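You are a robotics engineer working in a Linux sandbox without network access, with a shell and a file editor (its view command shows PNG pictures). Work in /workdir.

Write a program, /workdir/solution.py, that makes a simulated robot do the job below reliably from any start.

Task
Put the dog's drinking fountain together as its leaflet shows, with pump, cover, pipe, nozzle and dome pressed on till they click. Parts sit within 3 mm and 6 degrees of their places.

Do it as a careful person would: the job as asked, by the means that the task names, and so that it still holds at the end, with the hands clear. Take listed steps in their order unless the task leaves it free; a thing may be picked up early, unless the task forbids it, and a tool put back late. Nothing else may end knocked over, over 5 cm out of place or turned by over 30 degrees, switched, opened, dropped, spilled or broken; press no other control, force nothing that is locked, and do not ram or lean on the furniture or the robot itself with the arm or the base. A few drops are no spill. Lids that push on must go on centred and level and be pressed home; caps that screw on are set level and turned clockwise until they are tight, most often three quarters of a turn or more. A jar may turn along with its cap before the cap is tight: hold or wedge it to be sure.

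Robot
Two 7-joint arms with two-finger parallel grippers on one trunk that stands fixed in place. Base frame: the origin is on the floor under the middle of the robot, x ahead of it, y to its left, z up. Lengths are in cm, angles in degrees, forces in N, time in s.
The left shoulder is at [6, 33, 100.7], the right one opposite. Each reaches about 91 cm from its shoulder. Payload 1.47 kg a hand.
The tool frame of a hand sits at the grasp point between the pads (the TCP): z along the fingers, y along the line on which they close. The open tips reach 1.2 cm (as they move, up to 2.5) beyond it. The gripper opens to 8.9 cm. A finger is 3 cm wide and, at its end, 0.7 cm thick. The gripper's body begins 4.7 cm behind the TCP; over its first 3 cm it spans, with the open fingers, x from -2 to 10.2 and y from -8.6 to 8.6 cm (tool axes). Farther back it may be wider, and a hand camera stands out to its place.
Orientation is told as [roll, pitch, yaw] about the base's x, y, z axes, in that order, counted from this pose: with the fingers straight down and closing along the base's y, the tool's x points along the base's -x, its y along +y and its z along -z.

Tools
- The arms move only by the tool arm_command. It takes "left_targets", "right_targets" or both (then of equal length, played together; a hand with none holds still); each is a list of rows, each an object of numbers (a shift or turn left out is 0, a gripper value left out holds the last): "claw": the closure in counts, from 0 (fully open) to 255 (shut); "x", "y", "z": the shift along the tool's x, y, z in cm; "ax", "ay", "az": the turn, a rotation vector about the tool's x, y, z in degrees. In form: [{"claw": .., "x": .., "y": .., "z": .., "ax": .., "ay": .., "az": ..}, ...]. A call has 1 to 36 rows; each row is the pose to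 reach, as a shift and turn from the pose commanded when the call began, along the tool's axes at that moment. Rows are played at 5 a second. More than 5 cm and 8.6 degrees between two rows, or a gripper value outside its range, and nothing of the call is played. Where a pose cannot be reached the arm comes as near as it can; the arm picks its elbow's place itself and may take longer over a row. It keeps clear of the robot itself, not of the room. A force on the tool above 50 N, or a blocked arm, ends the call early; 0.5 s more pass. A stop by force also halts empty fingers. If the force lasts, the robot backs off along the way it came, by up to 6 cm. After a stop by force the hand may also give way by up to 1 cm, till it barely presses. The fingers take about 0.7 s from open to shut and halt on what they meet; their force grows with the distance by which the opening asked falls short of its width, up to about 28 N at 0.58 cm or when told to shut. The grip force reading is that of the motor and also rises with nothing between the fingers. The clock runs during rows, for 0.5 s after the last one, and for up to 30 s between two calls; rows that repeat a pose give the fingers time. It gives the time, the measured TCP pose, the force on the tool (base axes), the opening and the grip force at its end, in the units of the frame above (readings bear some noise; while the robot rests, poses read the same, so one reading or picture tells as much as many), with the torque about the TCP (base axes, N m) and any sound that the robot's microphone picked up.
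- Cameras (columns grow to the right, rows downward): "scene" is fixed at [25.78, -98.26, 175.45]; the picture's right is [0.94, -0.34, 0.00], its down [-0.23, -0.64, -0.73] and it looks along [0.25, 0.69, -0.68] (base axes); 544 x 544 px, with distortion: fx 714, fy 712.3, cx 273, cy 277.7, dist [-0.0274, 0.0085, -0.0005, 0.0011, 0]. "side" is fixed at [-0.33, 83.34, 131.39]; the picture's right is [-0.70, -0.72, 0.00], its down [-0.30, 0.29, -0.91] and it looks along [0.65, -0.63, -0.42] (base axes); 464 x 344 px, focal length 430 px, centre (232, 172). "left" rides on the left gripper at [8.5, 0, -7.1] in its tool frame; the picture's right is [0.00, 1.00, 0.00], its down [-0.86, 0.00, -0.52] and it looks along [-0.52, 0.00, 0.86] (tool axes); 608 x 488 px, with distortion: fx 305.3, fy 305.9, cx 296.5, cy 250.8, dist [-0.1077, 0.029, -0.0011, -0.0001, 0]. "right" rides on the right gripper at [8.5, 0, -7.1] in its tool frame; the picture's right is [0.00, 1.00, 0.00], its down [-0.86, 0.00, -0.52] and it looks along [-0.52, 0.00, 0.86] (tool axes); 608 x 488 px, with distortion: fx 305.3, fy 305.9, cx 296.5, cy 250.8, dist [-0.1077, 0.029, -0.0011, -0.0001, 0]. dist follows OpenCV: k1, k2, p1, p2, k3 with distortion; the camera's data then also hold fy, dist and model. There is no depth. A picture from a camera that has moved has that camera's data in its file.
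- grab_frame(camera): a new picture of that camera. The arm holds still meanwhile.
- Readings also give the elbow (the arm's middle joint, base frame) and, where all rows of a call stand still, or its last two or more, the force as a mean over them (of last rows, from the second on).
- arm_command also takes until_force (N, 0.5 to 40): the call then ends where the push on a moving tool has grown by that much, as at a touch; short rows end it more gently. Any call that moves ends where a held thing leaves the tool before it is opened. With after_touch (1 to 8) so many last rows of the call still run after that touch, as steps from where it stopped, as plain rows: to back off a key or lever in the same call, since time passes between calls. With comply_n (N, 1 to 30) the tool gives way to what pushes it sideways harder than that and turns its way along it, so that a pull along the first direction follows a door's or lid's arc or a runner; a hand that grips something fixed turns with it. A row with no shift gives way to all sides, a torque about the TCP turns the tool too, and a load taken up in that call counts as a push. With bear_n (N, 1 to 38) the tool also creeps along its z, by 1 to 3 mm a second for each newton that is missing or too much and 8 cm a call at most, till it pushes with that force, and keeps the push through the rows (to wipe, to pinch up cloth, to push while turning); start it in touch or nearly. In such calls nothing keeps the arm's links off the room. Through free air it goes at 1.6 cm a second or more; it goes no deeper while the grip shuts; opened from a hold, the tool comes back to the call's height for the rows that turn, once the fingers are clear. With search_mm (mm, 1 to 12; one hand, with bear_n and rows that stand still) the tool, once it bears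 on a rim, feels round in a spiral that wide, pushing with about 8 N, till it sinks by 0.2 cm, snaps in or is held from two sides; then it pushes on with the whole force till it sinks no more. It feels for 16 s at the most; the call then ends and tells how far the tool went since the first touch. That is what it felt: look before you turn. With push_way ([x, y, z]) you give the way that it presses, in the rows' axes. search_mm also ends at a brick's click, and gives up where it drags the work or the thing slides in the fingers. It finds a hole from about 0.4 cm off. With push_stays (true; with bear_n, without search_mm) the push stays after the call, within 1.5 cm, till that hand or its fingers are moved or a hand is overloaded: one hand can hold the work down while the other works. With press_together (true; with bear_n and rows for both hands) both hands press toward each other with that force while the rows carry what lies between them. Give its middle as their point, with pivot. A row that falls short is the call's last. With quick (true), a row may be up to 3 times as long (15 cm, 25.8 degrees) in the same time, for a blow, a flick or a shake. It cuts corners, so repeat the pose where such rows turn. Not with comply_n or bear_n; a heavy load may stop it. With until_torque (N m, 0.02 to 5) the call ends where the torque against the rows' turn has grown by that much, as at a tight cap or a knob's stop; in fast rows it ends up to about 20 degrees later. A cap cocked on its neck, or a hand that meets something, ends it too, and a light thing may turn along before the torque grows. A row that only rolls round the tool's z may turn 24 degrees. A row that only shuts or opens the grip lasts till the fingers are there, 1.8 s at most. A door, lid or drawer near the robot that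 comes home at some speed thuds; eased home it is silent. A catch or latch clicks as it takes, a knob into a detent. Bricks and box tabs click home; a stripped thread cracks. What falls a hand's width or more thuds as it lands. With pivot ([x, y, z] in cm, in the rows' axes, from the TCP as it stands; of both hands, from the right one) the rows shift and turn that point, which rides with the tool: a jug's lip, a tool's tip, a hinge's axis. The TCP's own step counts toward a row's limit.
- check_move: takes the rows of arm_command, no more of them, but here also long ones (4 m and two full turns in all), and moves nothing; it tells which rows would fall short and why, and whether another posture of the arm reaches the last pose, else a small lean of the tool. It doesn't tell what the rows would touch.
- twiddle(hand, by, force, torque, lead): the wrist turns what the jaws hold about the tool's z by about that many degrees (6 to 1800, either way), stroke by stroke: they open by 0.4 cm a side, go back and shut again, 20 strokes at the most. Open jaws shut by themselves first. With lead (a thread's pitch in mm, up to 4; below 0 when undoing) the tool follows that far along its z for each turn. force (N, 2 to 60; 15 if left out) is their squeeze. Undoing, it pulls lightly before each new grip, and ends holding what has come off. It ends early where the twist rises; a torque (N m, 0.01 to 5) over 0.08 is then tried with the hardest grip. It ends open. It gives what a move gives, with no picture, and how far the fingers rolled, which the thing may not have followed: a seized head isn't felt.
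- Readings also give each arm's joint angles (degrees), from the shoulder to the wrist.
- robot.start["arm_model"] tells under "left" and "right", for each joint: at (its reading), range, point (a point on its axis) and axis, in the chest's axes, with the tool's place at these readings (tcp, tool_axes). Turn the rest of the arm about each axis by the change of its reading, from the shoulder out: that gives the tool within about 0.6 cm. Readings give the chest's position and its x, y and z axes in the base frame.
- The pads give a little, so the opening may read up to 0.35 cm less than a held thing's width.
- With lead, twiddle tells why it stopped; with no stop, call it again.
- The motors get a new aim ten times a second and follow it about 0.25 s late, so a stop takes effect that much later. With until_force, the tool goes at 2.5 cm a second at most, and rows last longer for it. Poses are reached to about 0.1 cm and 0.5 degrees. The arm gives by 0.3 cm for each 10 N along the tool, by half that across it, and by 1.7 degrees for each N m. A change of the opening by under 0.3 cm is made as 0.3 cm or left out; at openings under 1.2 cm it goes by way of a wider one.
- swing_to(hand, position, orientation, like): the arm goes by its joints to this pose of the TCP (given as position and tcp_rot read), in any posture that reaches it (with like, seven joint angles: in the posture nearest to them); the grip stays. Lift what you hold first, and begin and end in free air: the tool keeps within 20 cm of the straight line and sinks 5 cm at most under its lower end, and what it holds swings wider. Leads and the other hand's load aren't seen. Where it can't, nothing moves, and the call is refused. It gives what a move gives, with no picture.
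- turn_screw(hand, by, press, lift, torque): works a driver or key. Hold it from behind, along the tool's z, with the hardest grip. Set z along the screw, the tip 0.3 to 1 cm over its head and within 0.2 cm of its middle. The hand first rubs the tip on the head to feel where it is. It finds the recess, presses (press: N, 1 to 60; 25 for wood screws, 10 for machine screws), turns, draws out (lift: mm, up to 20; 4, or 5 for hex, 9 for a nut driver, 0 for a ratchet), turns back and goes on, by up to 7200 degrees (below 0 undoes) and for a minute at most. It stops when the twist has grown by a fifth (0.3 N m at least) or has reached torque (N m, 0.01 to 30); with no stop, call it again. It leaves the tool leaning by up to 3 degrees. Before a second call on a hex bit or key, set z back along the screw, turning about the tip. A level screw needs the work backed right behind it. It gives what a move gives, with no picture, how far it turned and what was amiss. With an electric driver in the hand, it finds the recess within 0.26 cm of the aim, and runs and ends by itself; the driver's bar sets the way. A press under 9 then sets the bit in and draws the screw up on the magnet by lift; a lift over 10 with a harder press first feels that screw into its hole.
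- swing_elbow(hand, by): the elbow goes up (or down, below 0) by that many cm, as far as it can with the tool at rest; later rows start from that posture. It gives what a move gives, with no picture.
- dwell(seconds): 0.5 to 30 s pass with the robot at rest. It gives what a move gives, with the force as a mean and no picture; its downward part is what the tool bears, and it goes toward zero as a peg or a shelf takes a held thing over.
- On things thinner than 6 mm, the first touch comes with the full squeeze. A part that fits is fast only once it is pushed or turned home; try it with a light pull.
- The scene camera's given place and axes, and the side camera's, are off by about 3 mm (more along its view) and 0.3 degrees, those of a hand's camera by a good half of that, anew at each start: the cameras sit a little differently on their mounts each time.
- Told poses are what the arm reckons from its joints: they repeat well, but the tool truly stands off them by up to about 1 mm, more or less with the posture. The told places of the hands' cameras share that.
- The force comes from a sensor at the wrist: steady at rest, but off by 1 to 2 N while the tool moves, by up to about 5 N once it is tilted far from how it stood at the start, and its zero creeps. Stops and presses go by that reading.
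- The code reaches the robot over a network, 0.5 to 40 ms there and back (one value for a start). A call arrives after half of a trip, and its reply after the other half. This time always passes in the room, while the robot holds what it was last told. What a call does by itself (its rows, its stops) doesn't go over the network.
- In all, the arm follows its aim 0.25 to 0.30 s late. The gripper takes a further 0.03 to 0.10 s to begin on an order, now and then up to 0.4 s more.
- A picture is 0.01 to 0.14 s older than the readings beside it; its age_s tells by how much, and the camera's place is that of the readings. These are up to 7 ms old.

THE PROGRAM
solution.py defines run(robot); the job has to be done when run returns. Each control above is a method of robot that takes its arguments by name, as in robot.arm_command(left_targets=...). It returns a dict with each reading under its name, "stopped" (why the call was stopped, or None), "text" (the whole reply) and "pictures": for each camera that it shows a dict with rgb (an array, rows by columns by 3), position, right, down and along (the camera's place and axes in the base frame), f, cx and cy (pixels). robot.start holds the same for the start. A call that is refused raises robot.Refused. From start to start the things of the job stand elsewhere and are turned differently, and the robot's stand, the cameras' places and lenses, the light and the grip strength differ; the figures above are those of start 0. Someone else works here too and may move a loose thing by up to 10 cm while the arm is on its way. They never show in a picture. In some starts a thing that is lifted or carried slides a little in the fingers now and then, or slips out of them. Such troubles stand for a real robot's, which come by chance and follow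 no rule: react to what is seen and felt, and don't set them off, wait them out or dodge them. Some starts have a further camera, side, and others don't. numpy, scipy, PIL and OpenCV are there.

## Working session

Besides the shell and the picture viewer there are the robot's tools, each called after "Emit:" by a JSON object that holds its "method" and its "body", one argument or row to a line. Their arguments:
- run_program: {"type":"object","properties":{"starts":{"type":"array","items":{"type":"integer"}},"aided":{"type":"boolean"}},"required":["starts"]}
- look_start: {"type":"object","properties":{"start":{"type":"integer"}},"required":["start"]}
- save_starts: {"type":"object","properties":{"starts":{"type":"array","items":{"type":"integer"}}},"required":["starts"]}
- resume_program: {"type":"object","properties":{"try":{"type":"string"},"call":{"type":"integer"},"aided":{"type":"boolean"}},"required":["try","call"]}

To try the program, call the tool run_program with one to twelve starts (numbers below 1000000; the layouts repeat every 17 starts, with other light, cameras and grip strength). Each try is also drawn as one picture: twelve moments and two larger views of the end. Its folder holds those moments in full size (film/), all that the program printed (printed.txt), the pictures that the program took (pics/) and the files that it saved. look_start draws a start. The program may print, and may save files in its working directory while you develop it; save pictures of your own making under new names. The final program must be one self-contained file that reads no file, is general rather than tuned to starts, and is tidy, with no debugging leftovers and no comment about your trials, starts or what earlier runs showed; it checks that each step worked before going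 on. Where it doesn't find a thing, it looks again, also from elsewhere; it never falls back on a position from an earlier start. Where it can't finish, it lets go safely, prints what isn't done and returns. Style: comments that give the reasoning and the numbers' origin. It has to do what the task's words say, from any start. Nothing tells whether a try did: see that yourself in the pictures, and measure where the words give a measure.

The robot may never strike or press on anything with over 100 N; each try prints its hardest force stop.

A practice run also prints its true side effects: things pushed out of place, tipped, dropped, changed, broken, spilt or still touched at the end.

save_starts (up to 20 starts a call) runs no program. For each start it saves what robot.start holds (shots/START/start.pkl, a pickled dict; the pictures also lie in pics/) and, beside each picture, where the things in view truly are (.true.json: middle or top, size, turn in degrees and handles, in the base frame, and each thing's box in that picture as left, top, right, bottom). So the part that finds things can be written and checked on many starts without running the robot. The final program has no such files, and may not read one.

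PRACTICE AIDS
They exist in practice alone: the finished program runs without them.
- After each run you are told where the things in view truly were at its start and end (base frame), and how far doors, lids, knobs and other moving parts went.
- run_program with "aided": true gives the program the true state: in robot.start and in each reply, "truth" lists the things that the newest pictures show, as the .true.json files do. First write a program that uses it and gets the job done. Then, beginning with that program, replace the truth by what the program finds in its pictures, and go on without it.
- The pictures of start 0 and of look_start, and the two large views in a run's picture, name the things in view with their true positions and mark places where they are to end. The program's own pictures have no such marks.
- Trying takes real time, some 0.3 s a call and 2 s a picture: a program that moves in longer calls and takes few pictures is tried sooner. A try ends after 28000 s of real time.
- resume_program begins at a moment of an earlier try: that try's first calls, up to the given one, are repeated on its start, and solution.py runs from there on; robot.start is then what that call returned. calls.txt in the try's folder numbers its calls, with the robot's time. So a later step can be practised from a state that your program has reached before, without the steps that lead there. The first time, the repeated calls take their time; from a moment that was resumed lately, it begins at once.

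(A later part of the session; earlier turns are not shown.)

```bash
cd /workdir; cat src/a_geometry.py src/b_parts.py
```

```text
from dataclasses import dataclass
from functools import cache
from itertools import product

import cv2
import numpy as np
from scipy import ndimage
from scipy.spatial.transform import Rotation

# ---------------------------------------------------------------------------------------------
# Poses are 4 x 4 matrices in the base frame; lengths are in cm and angles in degrees.
# ---------------------------------------------------------------------------------------------

X, Y, Z = np.eye(3)


def shift(*by):
    pose = np.eye(4)
    pose[:3, 3] = by
    return pose


def turn(vector):
    """The rotation about `vector` by its length."""
    pose = np.eye(4)
    pose[:3, :3] = Rotation.from_rotvec(vector, degrees=True).as_matrix()
    return pose


def raised(pose, by):
    return shift(0, 0, by) @ pose


def place_of(poses):
    return poses[..., :3, 3]


def carry(poses, points):
    moved = points @ poses[..., :3, :3].swapaxes(-1, -2)
    return moved + (place_of(poses) if poses.ndim == 2 else place_of(poses)[..., None, :])


def inverse(pose):
    return np.linalg.inv(pose)


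def rotation_of(pose):
    return Rotation.from_matrix(pose[:3, :3]).as_rotvec(degrees=True)


def length(vectors):
    return np.linalg.norm(vectors, axis=-1)


def unit(vectors):
    return vectors / np.maximum(length(vectors), 1e-9)[..., None]


def apart(a, b):
    """The level distance between two places."""
    return length(np.asarray(a)[..., :2] - np.asarray(b)[..., :2])


def gap(a, b):
    """The distance and the angle between two poses."""
    return np.array([length(place_of(a) - place_of(b)), length(rotation_of(inverse(a) @ b))])


def nearest(poses, pose):
    return poses[np.abs(poses - pose).sum((1, 2)).argmin()]


def lattice(span, step, *axes):
    """Shifts of up to `span` along the given axes."""
    steps = np.arange(-round(span / step), round(span / step) + 1) * step
    return np.array(list(product(steps, repeat=len(axes)))) @ np.array(axes)


def bearing(vectors):
    return np.degrees(np.arctan2(vectors[..., 1], vectors[..., 0]))


def heading(angle):
    return np.array([np.cos(np.radians(angle)), np.sin(np.radians(angle)), 0.0])


def wrap(angle, period=360):
    return (angle + period / 2) % period - period / 2


def angle_between(a, b):
    return np.degrees(np.arccos(np.clip(unit(a) @ unit(b), -1, 1)))


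def tipping(a, b):
    """The smallest rotation that takes direction a to direction b."""
    return turn(unit(np.cross(a, b)) * angle_between(a, b))


def arc(radius, first, last, count):
    return [tuple(radius * heading(a)[:2]) for a in np.linspace(first, last, count)]


def rounded(width, depth, radius):
    """The outline of a rectangle about the origin, with rounded corners."""
    inner = np.array([width, depth]) / 2 - radius
    return [tuple(inner * np.sign(heading(a + 45)[:2]) + point)
            for a in range(0, 360, 90) for point in arc(radius, a, a + 90, 4)]


# ---------------------------------------------------------------------------------------------
# Solids. Each tells what lies inside it, which edges an eye sees on it, and points of its skin.
# ---------------------------------------------------------------------------------------------

class Outline:
    """A counter-clockwise polygon from which a solid is swept."""
    CELL = 0.02

    def __init__(self, corners):
        self.corners = np.array(corners, float)
        self.sides = np.roll(self.corners, -1, 0) - self.corners
        self.normals = unit(self.sides)[:, ::-1] * [1, -1]
        before, after = unit(np.roll(self.sides, 1, 0)), unit(self.sides)
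        self.bends = np.degrees(np.arctan2(before[:, 0] * after[:, 1] - before[:, 1] * after[:, 0],
                                           (before * after).sum(1)))
        self.origin = self.corners.min(0) - 5 * self.CELL
        cells = np.round((self.corners - self.origin) / self.CELL).astype(np.int32)
        filled = cv2.fillPoly(np.zeros(cells.max(0)[::-1] + 5, np.uint8), [cells], 1)
        # Shrunk a little, so that a line of sight may graze the solid.
        self.filled = cv2.erode(filled, np.ones((5, 5), np.uint8)) > 0

    def holds(self, a, b):
        rows, columns = self.filled.shape
        return self.filled[np.clip(((b - self.origin[1]) / self.CELL + 0.5).astype(int), 0, rows - 1),
                           np.clip(((a - self.origin[0]) / self.CELL + 0.5).astype(int), 0, columns - 1)]

    def walk(self, step):
        """Points along the outline, and the side that each lies on."""
        counts = np.ceil(length(self.sides) / step).astype(int)
        side = np.repeat(np.arange(len(counts)), counts)
        share = np.concatenate([(np.arange(n) + 0.5) / n for n in counts])
        return self.corners[side] + share[:, None] * self.sides[side], side


class Solid:
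    """Its ridges are rows of: point, direction, and the normals of the two faces that meet."""
    STEP = 0.3

    def edges(self, eye):
        """Points and directions of the edges that face the eye, and which are contours."""
        points, directions, first, second = self.ridges.transpose(1, 0, 2)
        facing = [((eye - points) * normals).sum(1) > 0 for normals in (first, second)]
        contour = facing[0] != facing[1]
        shown = contour | facing[0] & ((first * second).sum(1) < 0.82)
        return points[shown], directions[shown], contour[shown]


class Lathe(Solid):
    """An outline of (radius, height) corners swept round the z axis. A third number is a corner's chamfer."""

    def __init__(self, *corners):
        points = np.array([corner[:2] for corner in corners], float)
        self.outline = outline = Outline([
            points[k] + unit(points[(k + side) % len(points)] - points[k]) * sum(corner[2:])
            for k, corner in enumerate(corners) for side in (-1, 1)[:len(corner) - 1]])
        self.ridges = np.concatenate([
            np.stack([self.ring(corner, radius), self.ring(None, radius),
                      self.ring(outline.normals[k - 1], radius), self.ring(outline.normals[k], radius)], 1)
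            for k, corner in enumerate(outline.corners) for radius in corner[:1]
            if radius > 0 and outline.bends[k] > 0])
        points, side = outline.walk(self.STEP)
        self.skin, self.normals = (
            np.concatenate([self.ring(v, r) for v, r in zip(vectors, points[:, 0]) if r > 0])
            for vectors in (points, outline.normals[side]))
        steep = (outline.normals[side, 0] > 0.1) & (points[:, 0] > 0)
        self.walls = points[steep], unit(outline.sides)[side[steep]], outline.normals[side[steep]]

    def ring(self, vector, radius):
        """A (radial, upward) vector, or the tangent, at even steps round a circle."""
        count = max(24, int(2 * np.pi * radius / self.STEP))
        angles = np.arange(count) * 2 * np.pi / count
        return self.swept((1, 0), angles + np.pi / 2) if vector is None else self.swept(vector, angles)

    @staticmethod
    def swept(vector, angles):
        radial, upward = np.transpose(vector)
        return np.stack([radial * np.cos(angles), radial * np.sin(angles), upward + 0 * angles], 1)

    def holds(self, points):
        return self.outline.holds(np.hypot(points[..., 0], points[..., 1]), points[..., 2])

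    def edges(self, eye):
        """Adds the lines along which the sight grazes the round walls."""
        points, sides, normals = self.walls
        cosine = (points[:, 0] - normals[:, 1] / normals[:, 0] * (eye[2] - points[:, 1])) / (length(eye[:2]) + 1e-6)
        grazed = np.abs(cosine) < 1
        found = [super().edges(eye)]
        for sign in (-1, 1):
            angles = np.radians(bearing(eye)) + sign * np.arccos(cosine[grazed])
            found.append((self.swept(points[grazed], angles), self.swept(sides[grazed], angles), grazed[grazed]))
        return tuple(np.concatenate(column) for column in zip(*found))


class Prism(Solid):
    """An outline of (x, y) corners drawn up from one height to another."""

    def __init__(self, corners, bottom, top):
        self.outline = outline = Outline(corners)
        self.bottom, self.top = bottom, top
        points, side = outline.walk(self.STEP)
        normals, directions = (np.c_[v, np.zeros(len(v))] for v in (outline.normals, unit(outline.sides)))
        heights = np.arange(bottom + self.STEP / 2, top, self.STEP)
        grid = np.mgrid[tuple(slice(low + self.STEP / 2, high, self.STEP) for low, high in
                              zip(outline.corners.min(0), outline.corners.max(0)))].reshape(2, -1).T
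        ends = ((bottom, -Z), (top, Z))
        self.ridges = np.array(
            [[(*p, z), directions[k], normals[k], up] for z, up in ends for p, k in zip(points, side)]
            + [[(*outline.corners[k], z), Z, normals[k - 1], normals[k]]
               for k in np.flatnonzero(outline.bends > 0) for z in heights])
        self.skin, self.normals = np.array(
            [[(*p, z), up] for z, up in ends for p in grid[outline.holds(*grid.T)]]
            + [[(*p, z), normals[k]] for z in heights for p, k in zip(points, side)]).transpose(1, 0, 2)

    def holds(self, points):
        return (self.outline.holds(points[..., 0], points[..., 1])
                & (points[..., 2] > self.bottom + 0.04) & (points[..., 2] < self.top - 0.04))


def tube(inner, outer, bottom, top, *chamfer):
    return Lathe((inner, bottom), (outer, bottom, *chamfer), (outer, top, *chamfer), (inner, top))


class Body:
    """Solids that move as one. Its own frame has the origin under its foot and z up."""

    def __init__(self, *solids):
        self.solids = solids
        # Shuffled, so that the first few points stand for all.
        skin = np.concatenate([np.c_[solid.skin, solid.normals] for solid in solids])
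        self.skin, self.normals = np.hsplit(np.random.default_rng(0).permutation(skin), 2)
        self.corners = np.concatenate([s.ridges[:, 0] for s in solids])
        self.height = self.corners[:, 2].max()
        self.radius = length(self.corners[:, :2]).max()
        self.middle = (self.corners.min(0) + self.corners.max(0)) / 2
        self.reach = length(self.corners - self.middle).max()

    def edges(self, eye):
        return tuple(np.concatenate(column) for column in zip(*(s.edges(eye) for s in self.solids)))

    def hides(self, points, eye):
        """Which points the body hides from the eye: the sight lines are followed through it."""
        ways = unit(eye - points)
        abreast = ((self.middle - points) * ways).sum(1)
        passing = (length(points + abreast[:, None] * ways - self.middle) < self.reach) & (abreast > -self.reach)
        steps = np.maximum(abreast[passing, None] + np.arange(-self.reach, self.reach, 0.15), 0.1)
        samples = points[passing, None] + steps[..., None] * ways[passing, None]
        hidden = np.zeros(len(points), bool)
        for solid in self.solids:
            hidden[passing] |= solid.holds(samples).any(1)
        return hidden


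# ---------------------------------------------------------------------------------------------
# The fountain's parts. All sizes are those of the product, as measured on the parts themselves.
# ---------------------------------------------------------------------------------------------

@dataclass(frozen=True, eq=False)
class Kind:
    name: str
    colour: str
    body: Body
    seat: float = 0.0       # height of its foot over the basin's foot when it is in place
    entry: float = 0.0      # how far it travels along what guides it before it is home
    drop: float = 0.0       # how much of that it may slide by itself, where the hand has no room to follow
    clicks: bool = False
    wall: tuple = ()        # the round wall that the fingers take: radius, bottom and top
    face: tuple = ()        # where the fingertips press it home: their opening, and the point between them
    repeat: int = 0         # it looks the same after this turn about its axis; 0 for round things
    reversible: bool = False
    leans: tuple = ()       # the angles of its axis from the vertical when it rests on its side
    clarity: float = 1.0    # how well its edges show, against those of a plain ring


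def bar(first, last, width, angle, bottom, top):
    """A thin upright wall along a radius."""
    along, across = heading(angle)[:2], heading(angle + 90)[:2] * width / 2
    return Prism([first * along - across, last * along - across, last * along + across, first * along + across],
                 bottom, top)


BASIN = Kind("basin", "blue", Body(
    Lathe((0, 0), (8.6, 0), (10.28, 6.13), (9.9, 6.25), (8.3, 0.6), (0, 0.6)),
    Lathe((1.75, 0.3), (2.6, 0.3), (2.6, 1.6, 0.15), (1.75, 1.6, 0.15))))
STAND_TOP = 0.8
STAND = Kind("peg stand", "pale", Body(
    Prism(rounded(19, 7, 1.0), 0, STAND_TOP), Lathe((0, 0.4), (0.5, 0.4), (0.5, 3.8), (0, 3.8))), repeat=180)
PUMP = Kind("pump", "black", Body(
    Lathe((0, 0), (1.7, 0, 0.1), (1.7, 2.55), (1.4, 2.55), (1.4, 3.2, 0.12), (0.73, 3.2, 0.12), (0.73, 1.5), (0, 1.5))),
    seat=0.6, entry=1.0, clicks=True, wall=(1.7, 0, 2.5), face=(1.4, 3.2 * Z), leans=(90,))
IMPELLER = Kind("impeller", "pale", Body(
    Lathe((0, 0), (0.68, 0, 0.1), (0.68, 1.6), (1.1, 1.6), (1.1, 1.85), (0, 1.85)),
    *(bar(-1.1, 1.1, 0.18, angle, 1.75, 2.5) for angle in (0, 60, 120))),
    seat=2.2, entry=1.6, wall=(1.1, 1.2, 2.5), face=(0, 2.5 * Z), repeat=60, leans=(77, 90), clarity=0.5)
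COVER = Kind("pump cover", "green", Body(
    Lathe((1.45, 0), (1.7, 0), (1.7, 2.0, 0.13), (0.58, 2.0), (0.58, 3.2, 0.12), (0.39, 3.2), (0.39, 1.7), (1.45, 1.7))),
    seat=3.2, entry=0.6, clicks=True, wall=(1.7, 0, 2.0), face=(0, 3.2 * Z), leans=(90, 132), clarity=0.85)
FOAM = Kind("foam sleeve", "yellow", Body(tube(1.75, 2.6, 0, 3.4, 0.2)),
            seat=1.6, entry=3.6, wall=(2.6, 0, 3.4), face=(3.9, 3.4 * Z), reversible=True, leans=(90,))
PIPE = Kind("riser pipe", "pale", Body(tube(0.62, 0.9, 0, 8.6, 0.1)),
            seat=5.2, entry=1.2, clicks=True, wall=(0.9, 0, 8.6), face=(0, 8.6 * Z), reversible=True, leans=(90,),
            clarity=0.85)
TOWER = Kind("slotted tower", "pale", Body(tube(2.7, 3.0, 0, 8.0)),
             seat=0.6, entry=4.4, drop=0.7, wall=(3.0, 0, 8.0), face=(5.0, 8.0 * Z), reversible=True, leans=(90,))
HOLDER = Kind("filter holder", "teal", Body(
    Lathe((0.95, 0.8), (2.3, 0.8), (2.3, 0), (2.6, 0), (2.6, 0.8), (5.76, 0.8, 0.15), (5.76, 3.0), (5.48, 3.0),
          (5.48, 1.1), (1.33, 1.1), (1.33, 3.0, 0.1), (0.95, 3.0)),
    bar(1.15, 5.65, 0.3, 0, 0.95, 2.8), bar(1.15, 5.65, 0.3, 180, 0.95, 2.8)),
    seat=7.8, entry=5.2, wall=(1.33, 1.1, 3.0), face=(3.6, 1.1 * Z), repeat=180)
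FILTER = Kind("charcoal filter", "black", Body(
    Prism(arc(5.4, 3.2, 176.8, 19) + arc(1.6, 169.2, 10.8, 7), 0, 1.7)),
    seat=8.9, entry=1.9, drop=1.55, face=(0, 3.2 * Y + 1.7 * Z), repeat=360, reversible=True)
PLATE = Kind("steel plate", "pale", Body(
    Lathe((0.95, 0.8), (5.9, 0.8), (5.9, 0), (6.2, 0), (6.2, 1.1, 0.15), (1.5, 1.1), (1.5, 2.4, 0.1), (0.95, 2.4))),
    seat=10.0, entry=3.0, wall=(1.5, 1.1, 2.4), face=(4.0, 1.1 * Z))
NOZZLE = Kind("nozzle", "orange", Body(
    Lathe((0.93, 0), (1.3, 0), (1.3, 2.2, 0.13), (0.6, 2.2), (0.6, 3.2, 0.12), (0.3, 3.2), (0.3, 1.2), (0.93, 1.2))),
    seat=12.6, entry=1.2, clicks=True, wall=(1.3, 0, 2.2), face=(0, 3.2 * Z), leans=(90, 125), clarity=0.75)
DOME = Kind("dome", "pale", Body(
    Lathe((0.63, 0), (2.4, 0), (2.4, 1.0), (2.25, 1.4), (1.8, 1.75), (1.0, 2.0), (0, 2.1), (0, 1.1), (0.63, 1.1))),
    seat=14.8, entry=1.0, clicks=True, wall=(2.4, 0, 1.0), face=(0, 2.1 * Z))

# The leaflet's steps 2 to 12; step 1 is the basin, which already stands on the table.
ORDER = (PUMP, IMPELLER, COVER, FOAM, PIPE, TOWER, HOLDER, FILTER, FILTER, PLATE, NOZZLE, DOME)


@dataclass(eq=False)
class Thing:
    kind: Kind
    pose: np.ndarray
    score: float = 0.0

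    @property
    def middle(self):
        return carry(self.pose, self.kind.body.middle)

    @property
    def axis(self):
        return self.pose[:3, 2]


# ---------------------------------------------------------------------------------------------
# The hand, in its tool frame; outlines as measured on the gripper.
# ---------------------------------------------------------------------------------------------

SHOULDER = np.array([6, 33, 100.7])     # the left one
WIDEST = 8.88
PAD_WIDTH, PAD_LENGTH, PAD_CORNER = 3.1, 4.0, 0.5
PAD = Body(Prism(np.array(rounded(PAD_WIDTH, PAD_LENGTH, PAD_CORNER)) - [0, PAD_LENGTH / 2], 0.2, 0.72),
           Prism(np.array(rounded(2.9, 3.75, 0.35)) - [0, PAD_LENGTH / 2], 0.02, 0.2))
LINKS = Body(Prism([(0.7, -0.9), (0.7, -4.2), (1.35, -4.2), (1.35, -0.9)], -0.95, 0.95),
             Prism([(0.2, -4.0), (0.0, -5.5), (0.2, -7.2), (1.7, -7.2), (1.7, -4.0)], -1.5, 1.5),
             Prism([(1.6, -4.2), (1.6, -7.2), (3.2, -8.8), (4.2, -7.9), (4.2, -6.7)], -0.8, 0.8))
PALM = Body(Prism([(-1.9, -4.7), (-2.0, -7.7), (-3.8, -14), (-3.8, -17), (3.8, -17), (3.8, -14), (2.4, -4.7)], -3.8, 3.8),
            Prism([(-1.7, -4.7), (-1.9, -12), (2.4, -12), (2.1, -4.7)], -5.3, 5.3),
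            Prism([(-5.8, -8.1), (-5.8, -12.5), (-3, -12.5), (-3, -8.1)], -1.9, 1.9))
CAMERA = Body(Prism([(9.3, -6.6), (7.4, -7.8), (3.6, -12), (3.6, -13), (9.2, -10.3), (11.2, -8.9)], -1.5, 1.5))
FLANGE = Body(tube(0, 4.5, -28, -17))
CAMERA_PLACE = np.array([8.5, 0, -7.1])


def tip_of(opening):
    """How far the fingertips reach beyond the TCP: the fingers swing on links."""
    return float(np.interp(opening, [0, 0.8, 1.9, 3.7, 5.4, 7.2, 8.9], [2.4, 2.47, 2.5, 2.43, 2.18, 1.79, 1.2]))


def hand_bodies(opening):
    """The hand's bodies with their poses: first the two pads, last the camera."""
    fingers = [turn(Z * angle) @ shift(0, -opening / 2, tip_of(opening)) @ turn(X * 90) for angle in (0, 180)]
    return ([(PAD, pose) for pose in fingers] + [(LINKS, pose @ turn(Y * -90)) for pose in fingers]
            + [(PALM, turn(X * 90)), (CAMERA, turn(X * 90))])
```

```bash
cd /workdir; cat src/e_arm.py src/f_plan.py
```

```text
# ---------------------------------------------------------------------------------------------
# One arm with its hand and camera.
# ---------------------------------------------------------------------------------------------

class Trouble(Exception):
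    """A step did not go as it should. The work is then looked over, and the step tried again."""


DOWN = turn(X * 180)    # the fingers point down, and the camera is on the side away from the robot
STRAIGHT = 64.9         # from shoulder to wrist with the elbow straight, by the arm's model


def leaning(azimuth, tilt):
    """The hand with its fingers `tilt` off the vertical, pointing toward an azimuth."""
    return turn(Z * azimuth) @ turn(Y * -tilt) @ DOWN


def between(first, last, step):
    """Poses on the straight way, at most `step` cm and 7.5 degrees apart (a row may turn by 8.6)."""
    count = max(1, int(np.ceil(max(gap(first, last) / (step, 7.5)))))
    way, spin = place_of(last) - place_of(first), rotation_of(inverse(first) @ last)
    return [shift(*way * k / count) @ first @ turn(spin * k / count) for k in range(1, count + 1)]


class Arm:
    def __init__(self, robot, side, readings):
        self.robot, self.side, self.readings = robot, side, readings
        self.sign = 1 if side == "left" else -1
        self.shoulder = SHOULDER * (1, self.sign, 1)
        self.home = shift(32, 50 * self.sign, 108) @ leaning(30 * self.sign, 0)
        self.mount, self.table_colour = np.zeros(3), None
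        self.load = None        # the part in the fingers, with its pose in the tool frame
        self.clicked = False

    def read(self, name):
        return np.array(self.readings[f"{self.side}_{name}"], float)

    @property
    def pose(self):
        roll, pitch, yaw = self.read("tcp_rot")
        return shift(*self.read("position")) @ turn(Z * yaw) @ turn(Y * pitch) @ turn(X * roll) @ turn(Y * 180)

    @property
    def opening(self):
        return float(self.read("gripper_width"))

    def picture(self):
        reply = self.robot.grab_frame(camera=self.side)
        self.readings.update(reply)
        picture = Picture(reply["pictures"][self.side], self.pose, self.opening, self.mount)
        if self.table_colour is not None:
            picture.sort_colours(self.table_colour)
        return picture

    # What the arm can reach. These take one tool pose or an array of them.

    def wrist(self, poses):
        """By the arm's model the wrist lies 24.7 cm behind the TCP, and from there 7.6 cm toward the shoulder."""
        along = poses[..., :3, 2]
        behind = place_of(poses) - 24.7 * along
        inward = self.shoulder - behind
        return behind + 7.6 * unit(inward - along * (inward * along).sum(-1, keepdims=True))

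    def stretch(self, poses):
        return length(self.wrist(poses) - self.shoulder)

    def azimuth(self, poses):
        return bearing(self.wrist(poses) - self.shoulder)

    def twist(self, poses):
        """How far the hand is rolled against the arm: about the last joint's angle, which ends at 175."""
        across, along = poses[..., :3, 0], poses[..., :3, 2]
        return wrap(bearing(across + along * across[..., 2:] / (1.0001 - along[..., 2:])) - self.azimuth(poses))

    def within_reach(self, pose):
        for _ in range(3):
            pose = shift(*heading(self.azimuth(pose)) * min(0, STRAIGHT - 0.3 - self.stretch(pose))) @ pose
        return pose

    def sweep(self, last):
        """Poses from here to `last` on which the last joint turns the way that avoids its stop."""
        first, joint = self.pose, self.sign * self.read("joint angles")[6]
        twists = (joint + wrap(self.twist(first) - joint), self.twist(last))
        ends = np.array([[*place_of(pose), *rotation_of(tipping(-Z, pose[:3, 2])), self.azimuth(pose) + twist]
                         for pose, twist in zip((first, last), twists)])
        way = ends[1] - ends[0]
        count = 2 + int(max(length(way[:3]) / 3, np.hypot(length(way[3:6]), way[6]) / 6.5))
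        return [shift(*row[:3]) @ turn(row[3:6]) @ turn(Z * row[6]) @ DOWN for row in np.linspace(*ends, count)]

    def can_reach(self, pose, lift):
        """Asks the robot itself, which also knows its joint limits and its own body."""
        way = [self.within_reach(above) for above in self.sweep(raised(pose, lift))[::-4][::-1]]
        return "every row is in reach" in self.robot.check_move(**self.targets(self.rows(way + [pose])))["text"]

    # Moving.

    def rows(self, poses):
        steps = inverse(self.pose) @ np.array(poses)
        return [dict(zip(("x", "y", "z", "ax", "ay", "az"), map(float, [*place_of(step), *rotation_of(step)])))
                for step in steps]

    def targets(self, rows):
        return {f"{self.side}_targets": rows}

    def play(self, rows, **options):
        """Gives why the call was stopped, or None."""
        reply = self.robot.arm_command(**self.targets(rows), **options)
        self.readings.update(reply)
        self.clicked |= "snap" in str(reply.get("heard"))
        if "left the tool" in str(reply["stopped"]):
            self.load = None
        return reply["stopped"]

    def move(self, *poses, step=4.0, touch=None):
        """Goes through the poses. With `touch` it ends on meeting that force, and then gives False."""
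        path = [row for ends in zip([self.pose, *poses], poses) for row in between(*ends, step)]
        options = {"until_force": touch} if touch else {}
        # 22 rows turn by less than half a turn, so that their rotation vectors are unambiguous.
        for first in range(0, len(path), 22):
            stopped = self.play(self.rows(path[first:first + 22]), **options)
            if stopped and touch and "as much as was asked" in stopped:
                return False
            if stopped:
                raise Trouble(stopped)
        if any(gap(self.pose, poses[-1]) > (0.8, 3)):
            raise Trouble("the arm fell short of its aim")
        return True

    def lower(self, pose):
        """Comes down on a pose from above, as steeply as the reach allows. False if it met something."""
        lifts = np.arange(0, self.pose[2, 3] - pose[2, 3] + 0.01, 1.5)[:0:-1]
        return self.move(*(self.within_reach(raised(pose, lift)) for lift in lifts), pose, touch=5)

    def sink(self, pose):
        """Feels its way down at 1.5 cm/s, at which the arm's lag adds only a few newtons to a touch."""
        return self.move(pose, step=0.3, touch=3)

    def grip(self, opening):
        """The claw's count runs linearly from 8.93 cm at 0 to shut at 255."""
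        self.play([{"claw": float(np.clip((8.93 - opening) / 0.0352, 0, 255))}])

    def nudge(self, step):
        """Shifts the commanded pose, from which a loaded arm stands off."""
        return self.play([dict(zip("xyz", map(float, step @ self.pose[:3, :3])))])

    def bear(self, force, lowest):
        """Pushes straight down until that force, a new click or the height `lowest`, and eases off again.

        The arm is a spring of about 13 N/cm that skids outward by a third of what it is bent. The steps
        make up for that and yield to sideways force, or the loose basin would be shoved along.
        """
        start, unloaded, asked = place_of(self.pose), self.read("ft_force"), np.zeros(3)
        inward, clicked = -heading(self.azimuth(self.pose)), self.clicked
        for _ in range(25):
            felt = self.read("ft_force") - unloaded
            if felt[2] >= force or self.clicked != clicked or self.pose[2, 3] <= lowest:
                break
            step = felt * (0.02, 0.02, 0) + (inward / 3 - Z) * np.clip((force - felt[2]) / 15, 0.12, 0.45)
            if self.nudge(step):
                return
            asked += step
        self.nudge(place_of(self.pose) - start - asked)


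# ---------------------------------------------------------------------------------------------
# Planning: which arm takes a part, how, and whether it is set down on the way.
# All approaches are vertical, so a hand that is clear of the height map has a clear way there.
# ---------------------------------------------------------------------------------------------

PICK_GAP, RELEASE_GAP = 1.5, 1.1    # how much wider than a part the fingers are as they come and as they go
LIFT = 5.0                          # the straight way up from the table: enough to draw the pipe off its peg
TURNS = np.array([turn(Z * angle) for angle in range(0, 360, 15)])
# The underside of the wrist, a ball of 6 cm, with 1 cm to spare.
WRIST = np.array([(x, y, -np.sqrt(49 - x * x - y * y)) for x, y, _ in lattice(6, 2, X, Y) if x * x + y * y < 49])


def width_of(kind):
    """A filter is taken from its straight face to its arc, 1.6 cm beside its middle."""
    return 2 * kind.wall[0] if kind.wall else 4.8


def pad_outline(tool, opening):
    """Points round the pad, brought into the plane midway between the fingers."""
    x, z = PAD.solids[0].outline.walk(0.05)[0].T
    return carry(tool, np.c_[x, 0 * x, z + tip_of(opening)])


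def lowered_to(height, tool, opening):
    return raised(tool, height - pad_outline(tool, opening)[:, 2].min())


def hold_of(pad, lines, bottom, top):
    """The pads touch along upright lines; the length of the shortest."""
    spans = [np.clip(pad[np.abs(pad[:, 0] - x) < 0.04, 2], bottom, top) for x in lines]
    return min(np.ptp(span) if len(span) else 0 for span in spans)


def wall_grasps(kind):
    """Across a round wall, at any angle to the axis that the part's ways of resting call for."""
    (_, bottom, top), width = kind.wall, width_of(kind)
    tilts = [10, 20, 30, 40, 50, 60] + [75, 90, 110, 130] * bool(kind.leans)
    for tilt, ahead, depth in product([0, *tilts, *np.negative(tilts)], (0, 0.25, 0.5, 0.9), (0.75, 1.15, 1.6, 2.2, 3)):
        tool = shift(ahead * np.sign(tilt), 0, 0) @ leaning(0, tilt) @ shift(0, 0, -tip_of(width))
        tool = lowered_to(top - depth, tool, width)
        # The part may turn out to stand 0.3 cm off, either way.
        hold = hold_of(pad_outline(tool, width), (-0.3, 0.3), bottom, top)
        if hold > 0.45 and (tilt or not ahead):
            yield tool, 0.6 / hold


def filter_grasps():
    top, width = FILTER.body.height, width_of(FILTER)
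    for side, azimuth in product((1, -1), (0, 180)):
        # Square on. A pad over the notch would wedge in it, so the pads lie beside it, and their
        # inner corners have to be on the filter, or its arc is squeezed out from under them.
        for tilt, depth in product((0, 8, 13, 20, 35), (0.7, 0.95, 1.12, 1.45)):
            tool = lowered_to(top - depth, leaning(azimuth, tilt), width)
            pad = pad_outline(tool, width)
            corners = carry(tool, np.array([[x, 0, tip_of(width) - PAD_CORNER] for x in (-1.05, 1.05)]))
            if corners[np.argmin(side * corners[:, 0]), 2] < top - 0.13:
                inner = (side * pad[pad[:, 2] < top, 0]).min()
                yield shift(side * (1.55 - inner), 0.3 + width / 2, 0) @ tool, 0.5 / depth + tilt / 60
        # Aslant, from the arc to a corner of the notch: to fetch one that lies far off and broadside on.
        for slant, tilt in product((30, 45), (25, 35, 45)):
            corner = carry(turn(Z * -side * slant), np.array([-side * 1.57, 0.3, 0]))
            tool = lowered_to(0.25, leaning(azimuth, tilt), 5.4 - corner[1])
            pad = pad_outline(tool, 5.4 - corner[1])
            aside = -corner[0] - side * (side * pad[pad[:, 2] < top, 0]).max()
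            if hold_of(pad + aside * X, (0, corner[0]), 0, top) > 0.6:
                yield turn(Z * side * slant) @ shift(aside, (5.4 + corner[1]) / 2, 0) @ tool, 2.0


@cache
def grasps(kind):
    """Tool poses in a part's own frame, and for each a cost that grows as the hold gets shorter."""
    return tuple(np.array(column) for column in zip(*(wall_grasps(kind) if kind.wall else filter_grasps())))


@cache
def hand_skin(width, spread):
    """Points all over a hand that is to close on `width`, and the height each has to keep over what lies below."""
    points, margins = [], []
    for body, pose in hand_bodies(width + spread) + [(FLANGE, np.eye(4))]:
        if body is PAD:
            # The tips swing forward as the fingers close.
            cloud, spacing = carry(raised(pose, tip_of(width) - tip_of(width + spread)), body.corners), 0.3
        else:
            cloud, spacing = carry(pose, np.r_[body.corners, body.skin]), 2.0 if body is FLANGE else 1.2
        points.append(cloud[np.unique(np.round(cloud / spacing), axis=0, return_index=True)[1]])
        margins += [0.2 if body is PAD else 0.6] * len(points[-1])
    return np.concatenate(points), np.array(margins)


class Room:
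    """What a hand has to keep clear of. It may come close to the `near` things; others cost extra."""
    BERTHS = ((0.6, 0.8), (1.2, 0.4), (2.0, 0.2))   # a sideways distance, and the cost of going nearer

    def __init__(self, scene, near, without=()):
        others = scene.heights([t for t in scene.stack + scene.loose if t not in [*near, *without]], with_foreign=True)
        self.heights = np.maximum(np.maximum(others, scene.heights(near)), scene.level)
        self.berths = [(widened(others, distance), cost) for distance, cost in self.BERTHS]

    def shortfall(self, tools, fingers):
        """How much higher the hand would have to be."""
        skin, margins = hand_skin(*fingers)
        points = carry(tools, skin)
        return (self.heights[cells(points)] + margins - points[..., 2]).max(-1)

    def cost(self, tools, fingers, slack):
        cost = np.where(self.shortfall(tools, fingers) <= slack, 0, np.inf)
        points = carry(tools[cost == 0], hand_skin(*fingers)[0][::2])
        below = cells(points)
        cost[cost == 0] = sum(extra * (heights[below] > points[..., 2]).any(1) for heights, extra in self.berths)
        return cost

    def wrist_cost(self, wrists):
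        points = wrists[..., None, :] + WRIST
        return np.where((self.heights[cells(points)] < points[..., 2]).all(-1), 0, np.inf)


@dataclass
class Site:
    """The poses in which a part is or may be put, and how the hand has to come and go there."""
    room: Room
    poses: np.ndarray
    fingers: tuple          # the width that they close on, and how much wider they open
    lift: float = LIFT      # the height of the vertical approach
    slack: float = 0.0      # how much higher the hand may stop
    is_seat: bool = False


class Planner:
    DETOUR = 1.0    # the cost of setting a part down on the way
    EASY = 2.2      # a direct way that costs less is taken without looking for others

    def __init__(self, arms, scene):
        self.arms, self.scene = arms, scene
        self.failed = []    # arms with tool poses that they could not reach

    def effort(self, arm, tools, lift, reserve):
        """An upright hand near the middle of its range sees best and reaches most truly.

        With a `reserve` of 1 the limits leave room for what only shows once the part is in the hand.
        """
        tilt = np.degrees(np.arccos(np.clip(-tools[..., 2, 2], -1, 1)))
        twist, stretch, above = np.abs(arm.twist(tools)), arm.stretch(tools), arm.stretch(raised(tools, lift))
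        cost = (tilt / 50 + np.maximum(tilt - 35, 0) / 25 + twist / 400 + np.maximum(twist - 135, 0) / 50
                + np.maximum(np.maximum(stretch, above) - 61.5, 0) / 5 + np.maximum(32 - stretch, 0) / 10
                + np.maximum(-tools[..., 2, 0], 0))     # the camera hangs under the hand
        possible = ((tilt < 68 - 6 * reserve) & (twist < 168 - 6 * reserve) & (stretch > 22)
                    & (np.maximum(stretch + 0.5, above) < STRAIGHT - 0.2 - 0.7 * reserve))
        for pose in (pose for other, pose in self.failed if other is arm):
            possible &= (length(place_of(tools) - place_of(pose)) > 3) | (
                np.abs(tools[..., :3, :3] - pose[:3, :3]).max((-1, -2)) > 0.22)
        return np.where(possible, cost, np.inf)

    def ways(self, site, tools, reserve=1):
        """For each arm and grasp, the least cost of working at a site, and the part's pose for it."""
        hands = site.poses[:, None] @ tools
        costs = np.array([self.effort(arm, hands, site.lift, reserve) + site.room.wrist_cost(arm.wrist(hands))
                          for arm in self.arms])
        for k in range(len(hands)):
            possible = np.isfinite(costs[:, k]).any(0)
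            costs[:, k, possible] += site.room.cost(hands[k, possible], site.fingers, site.slack + 0.3 * (1 - reserve))
        return costs.min(1), site.poses[costs.argmin(1)]

    def site_of(self, thing):
        kind, pose = thing.kind, thing.pose
        if is_lying(thing):
            # Rolled so that in one of the turns the fingers close level.
            pose = shift(*place_of(pose)) @ turn(Z * bearing(thing.axis)) @ turn(Y * lean_of(thing))
        poses = pose @ (TURNS if kind.wall else TURNS[:1])
        if kind.reversible and is_lying(thing):
            poses = np.r_[poses, poses @ shift(0, 0, kind.body.height) @ turn(Y * 180)]
        return Site(Room(self.scene, [thing] + self.scene.stack[1:]), poses, (width_of(kind), PICK_GAP))

    def seat(self, kind):
        stack = self.scene.stack
        poses = raised(stack[0].pose, kind.seat) @ TURNS
        if kind is FILTER and stack[-1].kind is HOLDER:
            poses = raised(stack[-1].pose, FILTER.seat - HOLDER.seat) @ TURNS[::12]
        elif kind is FILTER:
            poses = stack[-1].pose @ TURNS[12:13]
        lift = max(thing.kind.seat + thing.kind.body.height for thing in stack) + 1.2 - kind.seat
        return Site(Room(self.scene, stack[1:]), poses, (width_of(kind), RELEASE_GAP), lift, kind.drop, True)

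    def stops(self, kind, lying, without=()):
        """For each of up to six free spots, at best such as both arms reach easily: its sites, upright first."""
        scene, room = self.scene, Room(self.scene, [], without)
        free = room_in(scene.top() & (room.heights <= scene.level + 0.01))
        farther = np.max([apart(GRID, arm.shoulder) for arm in self.arms], 0)
        merit = np.where(free > kind.body.reach + 2, np.minimum(free, kind.body.reach + 6) - 0.15 * farther, -np.inf)
        # The heading of a filter, or of a part on its side, decides how it can be taken up again.
        groups = [TURNS @ resting(kind, 0)] if kind.wall else list(TURNS[:, None] @ resting(kind, 0))
        groups += [turned @ resting(kind, 90) @ TURNS[::12] for turned in TURNS[::2] if lying and kind.leans]
        for _ in range(6):
            if np.isinf(merit.max()):
                return
            spot = GRID[np.unravel_index(merit.argmax(), merit.shape)]
            merit[apart(GRID, spot) < 9] = -np.inf
            yield [Site(room, shift(*spot, scene.level) @ poses, (width_of(kind), PICK_GAP)) for poses in groups]

    def route(self, thing):
        """The first leg of the cheapest way to the seat: the arm, the thing's pose and grasp, and where it goes."""
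        tools, holds = grasps(thing.kind)
        seat = self.seat(thing.kind)
        (here, poses), there = self.ways(self.site_of(thing), tools), self.ways(seat, tools)[0]
        options = [(here + holds + there, seat)]
        if options[0][0].min() > self.EASY:
            for sites in self.stops(thing.kind, lean_of(thing) > 25, without=[thing]):
                stays = [self.ways(site, tools)[0] for site in sites]
                onwards = [self.DETOUR + (stay + holds + there).min() for stay in stays]
                for site, stay, onward in zip(sites, stays, onwards):
                    by_upright = self.DETOUR + (stay + holds + stays[0]).min() + onwards[0]
                    options.append((here + holds + stay + min(onward, by_upright), site))
        costs, site = min(options, key=lambda option: option[0].min())
        if np.isinf(costs.min()):
            raise Trouble("there is no way to bring it to its place")
        arm, grasp = np.unravel_index(costs.argmin(), costs.shape)
        return self.arms[arm], poses[arm, grasp], tools[grasp], site

    def placing(self, arm, held, sites):
        """The best of the sites for a part that is held in this way, and the part's pose there."""
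        index = self.arms.index(arm)
        options = [(costs[index, 0], site, poses[index, 0]) for site in sites
                   for costs, poses in [self.ways(site, inverse(held)[None], reserve=0)]]
        cost, site, pose = min(options, key=lambda option: option[0], default=(np.inf, None, None))
        if np.isinf(cost):
            raise Trouble("there is no way to put it down as it is held")
        return site, pose

    def pressing(self, point, opening, preferred):
        """An arm and a tool pose with the lowest corners of the fingertips on a point of the fountain."""
        tools = [leaning(0, tilt) for tilt in (0, 8, 16, 24, 32)]
        pads = [pad_outline(tool, opening) for tool in tools]
        tools = np.array([shift(*-pad[pad[:, 2] < pad[:, 2].min() + 0.01].mean(0)) @ tool for tool, pad in zip(tools, pads)])
        # The tips are meant to touch, so their margin is given up.
        site = Site(Room(self.scene, self.scene.stack[1:]), shift(*point) @ TURNS, (opening, 0), lift=3, slack=0.35)
        costs, poses = self.ways(site, tools)
        costs += [[0 if arm is preferred else 0.35] for arm in self.arms]
        if np.isinf(costs.min()):
            raise Trouble("there is no way to press it home")
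        arm, index = np.unravel_index(costs.argmin(), costs.shape)
        return self.arms[arm], poses[arm, index] @ tools[index]
```

```bash
cd /workdir; cat src/c_vision.py
```

```text
# ---------------------------------------------------------------------------------------------
# Pictures, and the fitting of a known shape to their edges.
# ---------------------------------------------------------------------------------------------

class Picture:
    """A hand camera's picture. `mount` corrects the camera's told place, in the tool frame."""

    def __init__(self, data, tool, opening, mount):
        self.tool = tool
        self.rgb = data["rgb"].astype(np.float32)
        self.eye = np.array(data["position"]) + tool[:3, :3] @ mount
        self.axes = np.array([data["right"], data["down"], data["along"]])
        self.focal = np.array([data["f"], data.get("fy", data["f"])])
        self.centre = np.array([data["cx"], data["cy"]])
        self.distortion = np.array(data.get("dist", np.zeros(5)), float)
        self.size = np.array(self.rgb.shape[1::-1])
        self.hand, self.open_view = [], np.ones(self.size[::-1], np.float32)
        for body, pose in hand_bodies(opening)[:-1]:
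            self.add_to_hand(body, tool @ pose)
        # The camera squeezes bright tones; undone, a paint keeps its colour in light and in shade.
        smooth = cv2.GaussianBlur(self.rgb, (0, 0), 0.8)
        self.linear = smooth / (1 - smooth / 400) + 10
        # The square root evens out the edges of black and of white parts.
        self.tones = cv2.GaussianBlur(np.sqrt(self.rgb + 4), (0, 0), 0.6)
        self.fields, self.colours = {}, {}
        self.spare = np.ones_like(self.open_view)   # 0 where a known thing accounts for the picture

    def add_to_hand(self, body, pose):
        self.hand.append((body, pose))
        self.open_view *= 1 - cv2.dilate(self.silhouette(body, pose), np.ones((11, 11), np.uint8))

    def project(self, points):
        seen = (points - self.eye) @ self.axes.T
        # Points far outside the view are kept outside it, where the lens model would fold them back.
        x, y = np.moveaxis(np.clip(seen[..., :2] / np.maximum(seen[..., 2:], 0.1), -1.6, 1.6), -1, 0)
        k1, k2, p1, p2, k3 = self.distortion
        r = x * x + y * y
        gain = 1 + r * (k1 + r * (k2 + r * k3))
        return np.stack([x * gain + 2 * p1 * x * y + p2 * (r + 2 * x * x),
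                         y * gain + 2 * p2 * x * y + p1 * (r + 2 * y * y)], -1) * self.focal + self.centre

    def at_height(self, pixels, height):
        """Where the sight lines of pixels come down to a height."""
        lens = np.array([[self.focal[0], 0, self.centre[0]], [0, self.focal[1], self.centre[1]], [0, 0, 1]])
        flat = cv2.undistortPoints(np.array(pixels, float).reshape(-1, 1, 2), lens, self.distortion)[:, 0]
        ways = np.c_[flat, np.ones(len(flat))] @ self.axes
        return self.eye + ways * (height - self.eye[2]) / np.minimum(ways[:, 2:], -0.05)

    @staticmethod
    def sample(image, pixels):
        """The image between its pixels, and 0 outside it. OpenCV wants the places as a picture too."""
        count = pixels.size // 2
        grid = np.zeros((count // 256 + 1, 256, 2), np.float32)
        grid.reshape(-1, 2)[:count] = pixels.reshape(-1, 2)
        values = cv2.remap(image, grid, None, cv2.INTER_LINEAR).reshape((-1,) + image.shape[2:])
        return values[:count].reshape(pixels.shape[:-1] + image.shape[2:])

    def shows(self, points, others=()):
        """Which points lie in the frame and are hidden neither by the hand nor by other bodies."""
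        pixels = self.project(points)
        shown = ((pixels > 3) & (pixels < self.size - 4)).all(1)
        near_hand = self.sample(self.open_view, pixels) < 0.5
        for bodies, doubtful in ((self.hand, near_hand), (others, True)):
            for body, pose in bodies:
                chosen, back = shown & doubtful, inverse(pose)
                shown[chosen] = ~body.hides(carry(back, points[chosen]), carry(back, self.eye))
        return shown

    def sort_colours(self, table_colour):
        """Marks each pixel's paint. Taken against the table's colour, light and camera drop out."""
        red, green, blue = np.moveaxis(np.log(self.linear / table_colour), 2, 0)
        light, red, blue = (red + green + blue) / 3, red - green, blue - green
        # The table is a warm beige, so white, grey and black things all come out bluish.
        grey = (red > -0.3) & (red < 0.02) & (blue > 0.085) & (blue < 0.48)
        self.colours = {name: mask * self.open_view for name, mask in {
            "table": (red > -0.07) & (red < 0.13) & (blue > -0.22) & (blue < 0.085) & (light > -1.6),
            "pale": grey & (light > -1.0) | (self.rgb > 240).all(2),
            "black": grey & (light < -0.8) | (light < -2.0),
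            "blue": (red < -0.22) & (blue > 0.4),
            "teal": (red < -0.5) & (blue > 0.05) & (blue < 0.47),
            "green": (red < -0.3) & (blue < -0.15),
            "yellow": (red > -0.1) & (red < 0.3) & (blue < -0.3),
            "orange": (red > 0.27) & (blue < -0.05)}.items()}

    def silhouette(self, body, pose):
        """The pixels that a body covers, with its hollows filled."""
        mask = np.zeros(self.size[::-1], np.uint8)
        for solid in body.solids:
            points = carry(pose, solid.ridges[:, 0])
            ahead = points[(points - self.eye) @ self.axes[2] > 2]
            if len(ahead):
                cv2.fillConvexPoly(mask, cv2.convexHull(self.project(ahead).round().astype(np.int32)), 1)
        return mask

    def edge_field(self, blur):
        """Edge strength (0 to 1) times the doubled edge direction, so that mere texture averages out."""
        if blur not in self.fields:
            du, dv = (cv2.Sobel(self.tones, -1, *order) / 8 for order in ((1, 0), (0, 1)))
            doubled = np.dstack([(du * du - dv * dv).sum(2), (2 * du * dv).sum(2)])
            strength = np.sqrt(length(doubled))
            # 0.35 a pixel is about three times the grain.
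            doubled *= (1 / (strength * (strength + 0.35) + 1e-6))[..., None]
            self.fields[blur] = cv2.GaussianBlur(doubled, (0, 0), blur)
        return self.fields[blur]


class Sight:
    """The edges of a body at a pose that one picture can show."""

    def __init__(self, picture, body, pose, others=()):
        self.picture = picture
        points, directions, contour = body.edges(carry(inverse(pose), picture.eye))
        in_sight = ~body.hides(points, carry(inverse(pose), picture.eye))
        shown = in_sight.copy()
        shown[in_sight] = picture.shows(carry(pose, points[in_sight]), others)
        self.share = shown.sum() / max(in_sight.sum(), 1)
        self.points, self.directions = points[shown], directions[shown]
        # A crease between two lit faces of one colour may show faintly or not at all.
        self.weights = np.where(contour[shown], 1.0, 0.5)

    def placed(self, pose):
        """The points, and for each the step in space that is one pixel across its edge."""
        points = carry(pose, self.points)
        ways = points - self.picture.eye
        across = unit(np.cross(self.directions @ pose[:3, :3].T, ways))
        pixels = self.picture.project(points)
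        normals = (self.picture.project(points + 0.01 * across) - pixels) / 0.01
        return points, across / length(normals)[:, None], pixels, unit(normals)

    def match(self, pose, shifts, blur):
        """For each shift of the body, how well the picture's spare edges run along its edges."""
        if len(self.points) == 0:
            return np.zeros(len(shifts))
        points, _, _, normals = self.placed(pose)
        u, v = normals.T
        pixels = self.picture.project(points + shifts[:, None])
        found = self.picture.sample(self.picture.edge_field(blur) * self.picture.spare[..., None], pixels)
        return (found * np.stack([u * u - v * v, 2 * u * v], 1)).sum(2) @ self.weights / self.weights.sum()

    def misses(self, pose, span):
        """For each point: how many pixels across lies the picture's edge, and how clear is it."""
        points, steps, pixels, normals = self.placed(pose)
        offsets = np.arange(-span - 1, span + 1.1, 0.5)
        tones = self.picture.sample(self.picture.tones, pixels[:, None] + offsets[:, None] * normals[:, None])
        slopes, offsets = length(tones[:, 2:] - tones[:, :-2]), offsets[1:-1]
        peaks = (slopes[:, 1:-1] >= slopes[:, :-2]) & (slopes[:, 1:-1] > slopes[:, 2:])
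        best = 1 + np.argmax(peaks * np.sqrt(slopes[:, 1:-1]) * np.exp(-(offsets[1:-1] / span) ** 2), 1)
        rows = np.arange(len(best))
        before, peak, after = (slopes[rows, best + k] for k in (-1, 0, 1))
        misses = offsets[best] + np.clip(0.25 * (after - before) / np.maximum(2 * peak - before - after, 1e-6), -1, 1)
        return points, steps, misses, self.weights * peaks[rows, best - 1] * peak ** 2 / (peak ** 2 + 0.5 ** 2)


def align(bodies, pictures, shifts, others=(), blur=1.5):
    """The one among many shifts that lays the bodies' edges best on those of the pictures."""
    sights = [(Sight(picture, *bodies[k], [*bodies[:k], *bodies[k + 1:], *others]), bodies[k][1])
              for picture in pictures for k in range(len(bodies))]
    scores = sum(sight.match(pose, shifts, blur) * len(sight.points) for sight, pose in sights)
    return shift(*shifts[np.argmax(scores - 1e-6 * length(shifts))])


def refine(bodies, pictures, freedom, others=(), spans=(5, 3, 2), axes=np.eye(3)):
    """The common motion that lays the bodies' edges on those of the pictures (Gauss-Newton).

    `freedom` is how far they are expected to be off: three shifts and three turns about `axes`.
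    """
    motion, moved = np.eye(4), np.zeros(6)
    stiffness = 1 / np.maximum(freedom, 1e-3) ** 2
    for span in spans:
        placed = [(body, motion @ pose) for body, pose in bodies]
        sights = [(Sight(picture, *placed[k], [*placed[:k], *placed[k + 1:], *others]), bodies[k][1])
                  for picture in pictures for k in range(len(bodies))]
        for _ in range(4):
            middle = carry(motion @ bodies[0][1], bodies[0][0].middle)
            normal, pull = np.diag(stiffness), -stiffness * moved
            for sight, pose in sights:
                if len(sight.points) < 8:
                    continue
                points, steps, misses, weights = sight.misses(motion @ pose, span)
                rates = steps / (steps * steps).sum(1, keepdims=True)
                rates = np.c_[rates @ axes, np.radians(np.cross(points - middle, rates)) @ axes]
                # Neighbouring points err alike: a sight counts as 100 measurements at most, of 1 pixel each.
                weights *= min(1, 100 / len(points)) / (1 + (2 * misses / span) ** 2) ** 2
                normal += rates.T * weights @ rates
                pull += rates.T * weights @ misses
            step = np.linalg.solve(normal, pull)
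            moved += step
            motion = shift(*(middle + axes @ step[:3])) @ turn(axes @ step[3:]) @ shift(*-middle) @ motion
    return motion


def table_colour(pictures, level):
    """The commonest colour of the level in front of the robot, as one camera renders it."""
    points = np.mgrid[45:85:0.7, -60:60:0.7, level:level + 1].reshape(3, -1).T
    samples = np.log(np.concatenate([p.sample(p.linear, p.project(points[p.shows(points)])) for p in pictures]))
    hues = samples - samples[:, 1:2]
    alike = np.ones(len(hues), bool)
    for _ in range(4):
        alike = length(hues - np.median(hues[alike], 0)) < 0.07
    return np.exp(np.median(hues[alike], 0) + np.median(samples[alike, 1]))


def mount_error(picture):
    """How far the camera sits from its told place, from where its picture shows the open pads."""
    pads, picture.hand = picture.hand[:2], picture.hand[2:]
    rough = align(pads, [picture], lattice(0.6, 0.08, X, Y, Z))
    fine = refine([(body, rough @ pose) for body, pose in pads], [picture], [0.3] * 3 + [0] * 3, spans=(3, 2))
    picture.hand = pads + picture.hand
    return -place_of(fine @ rough) @ picture.tool[:3, :3]
```

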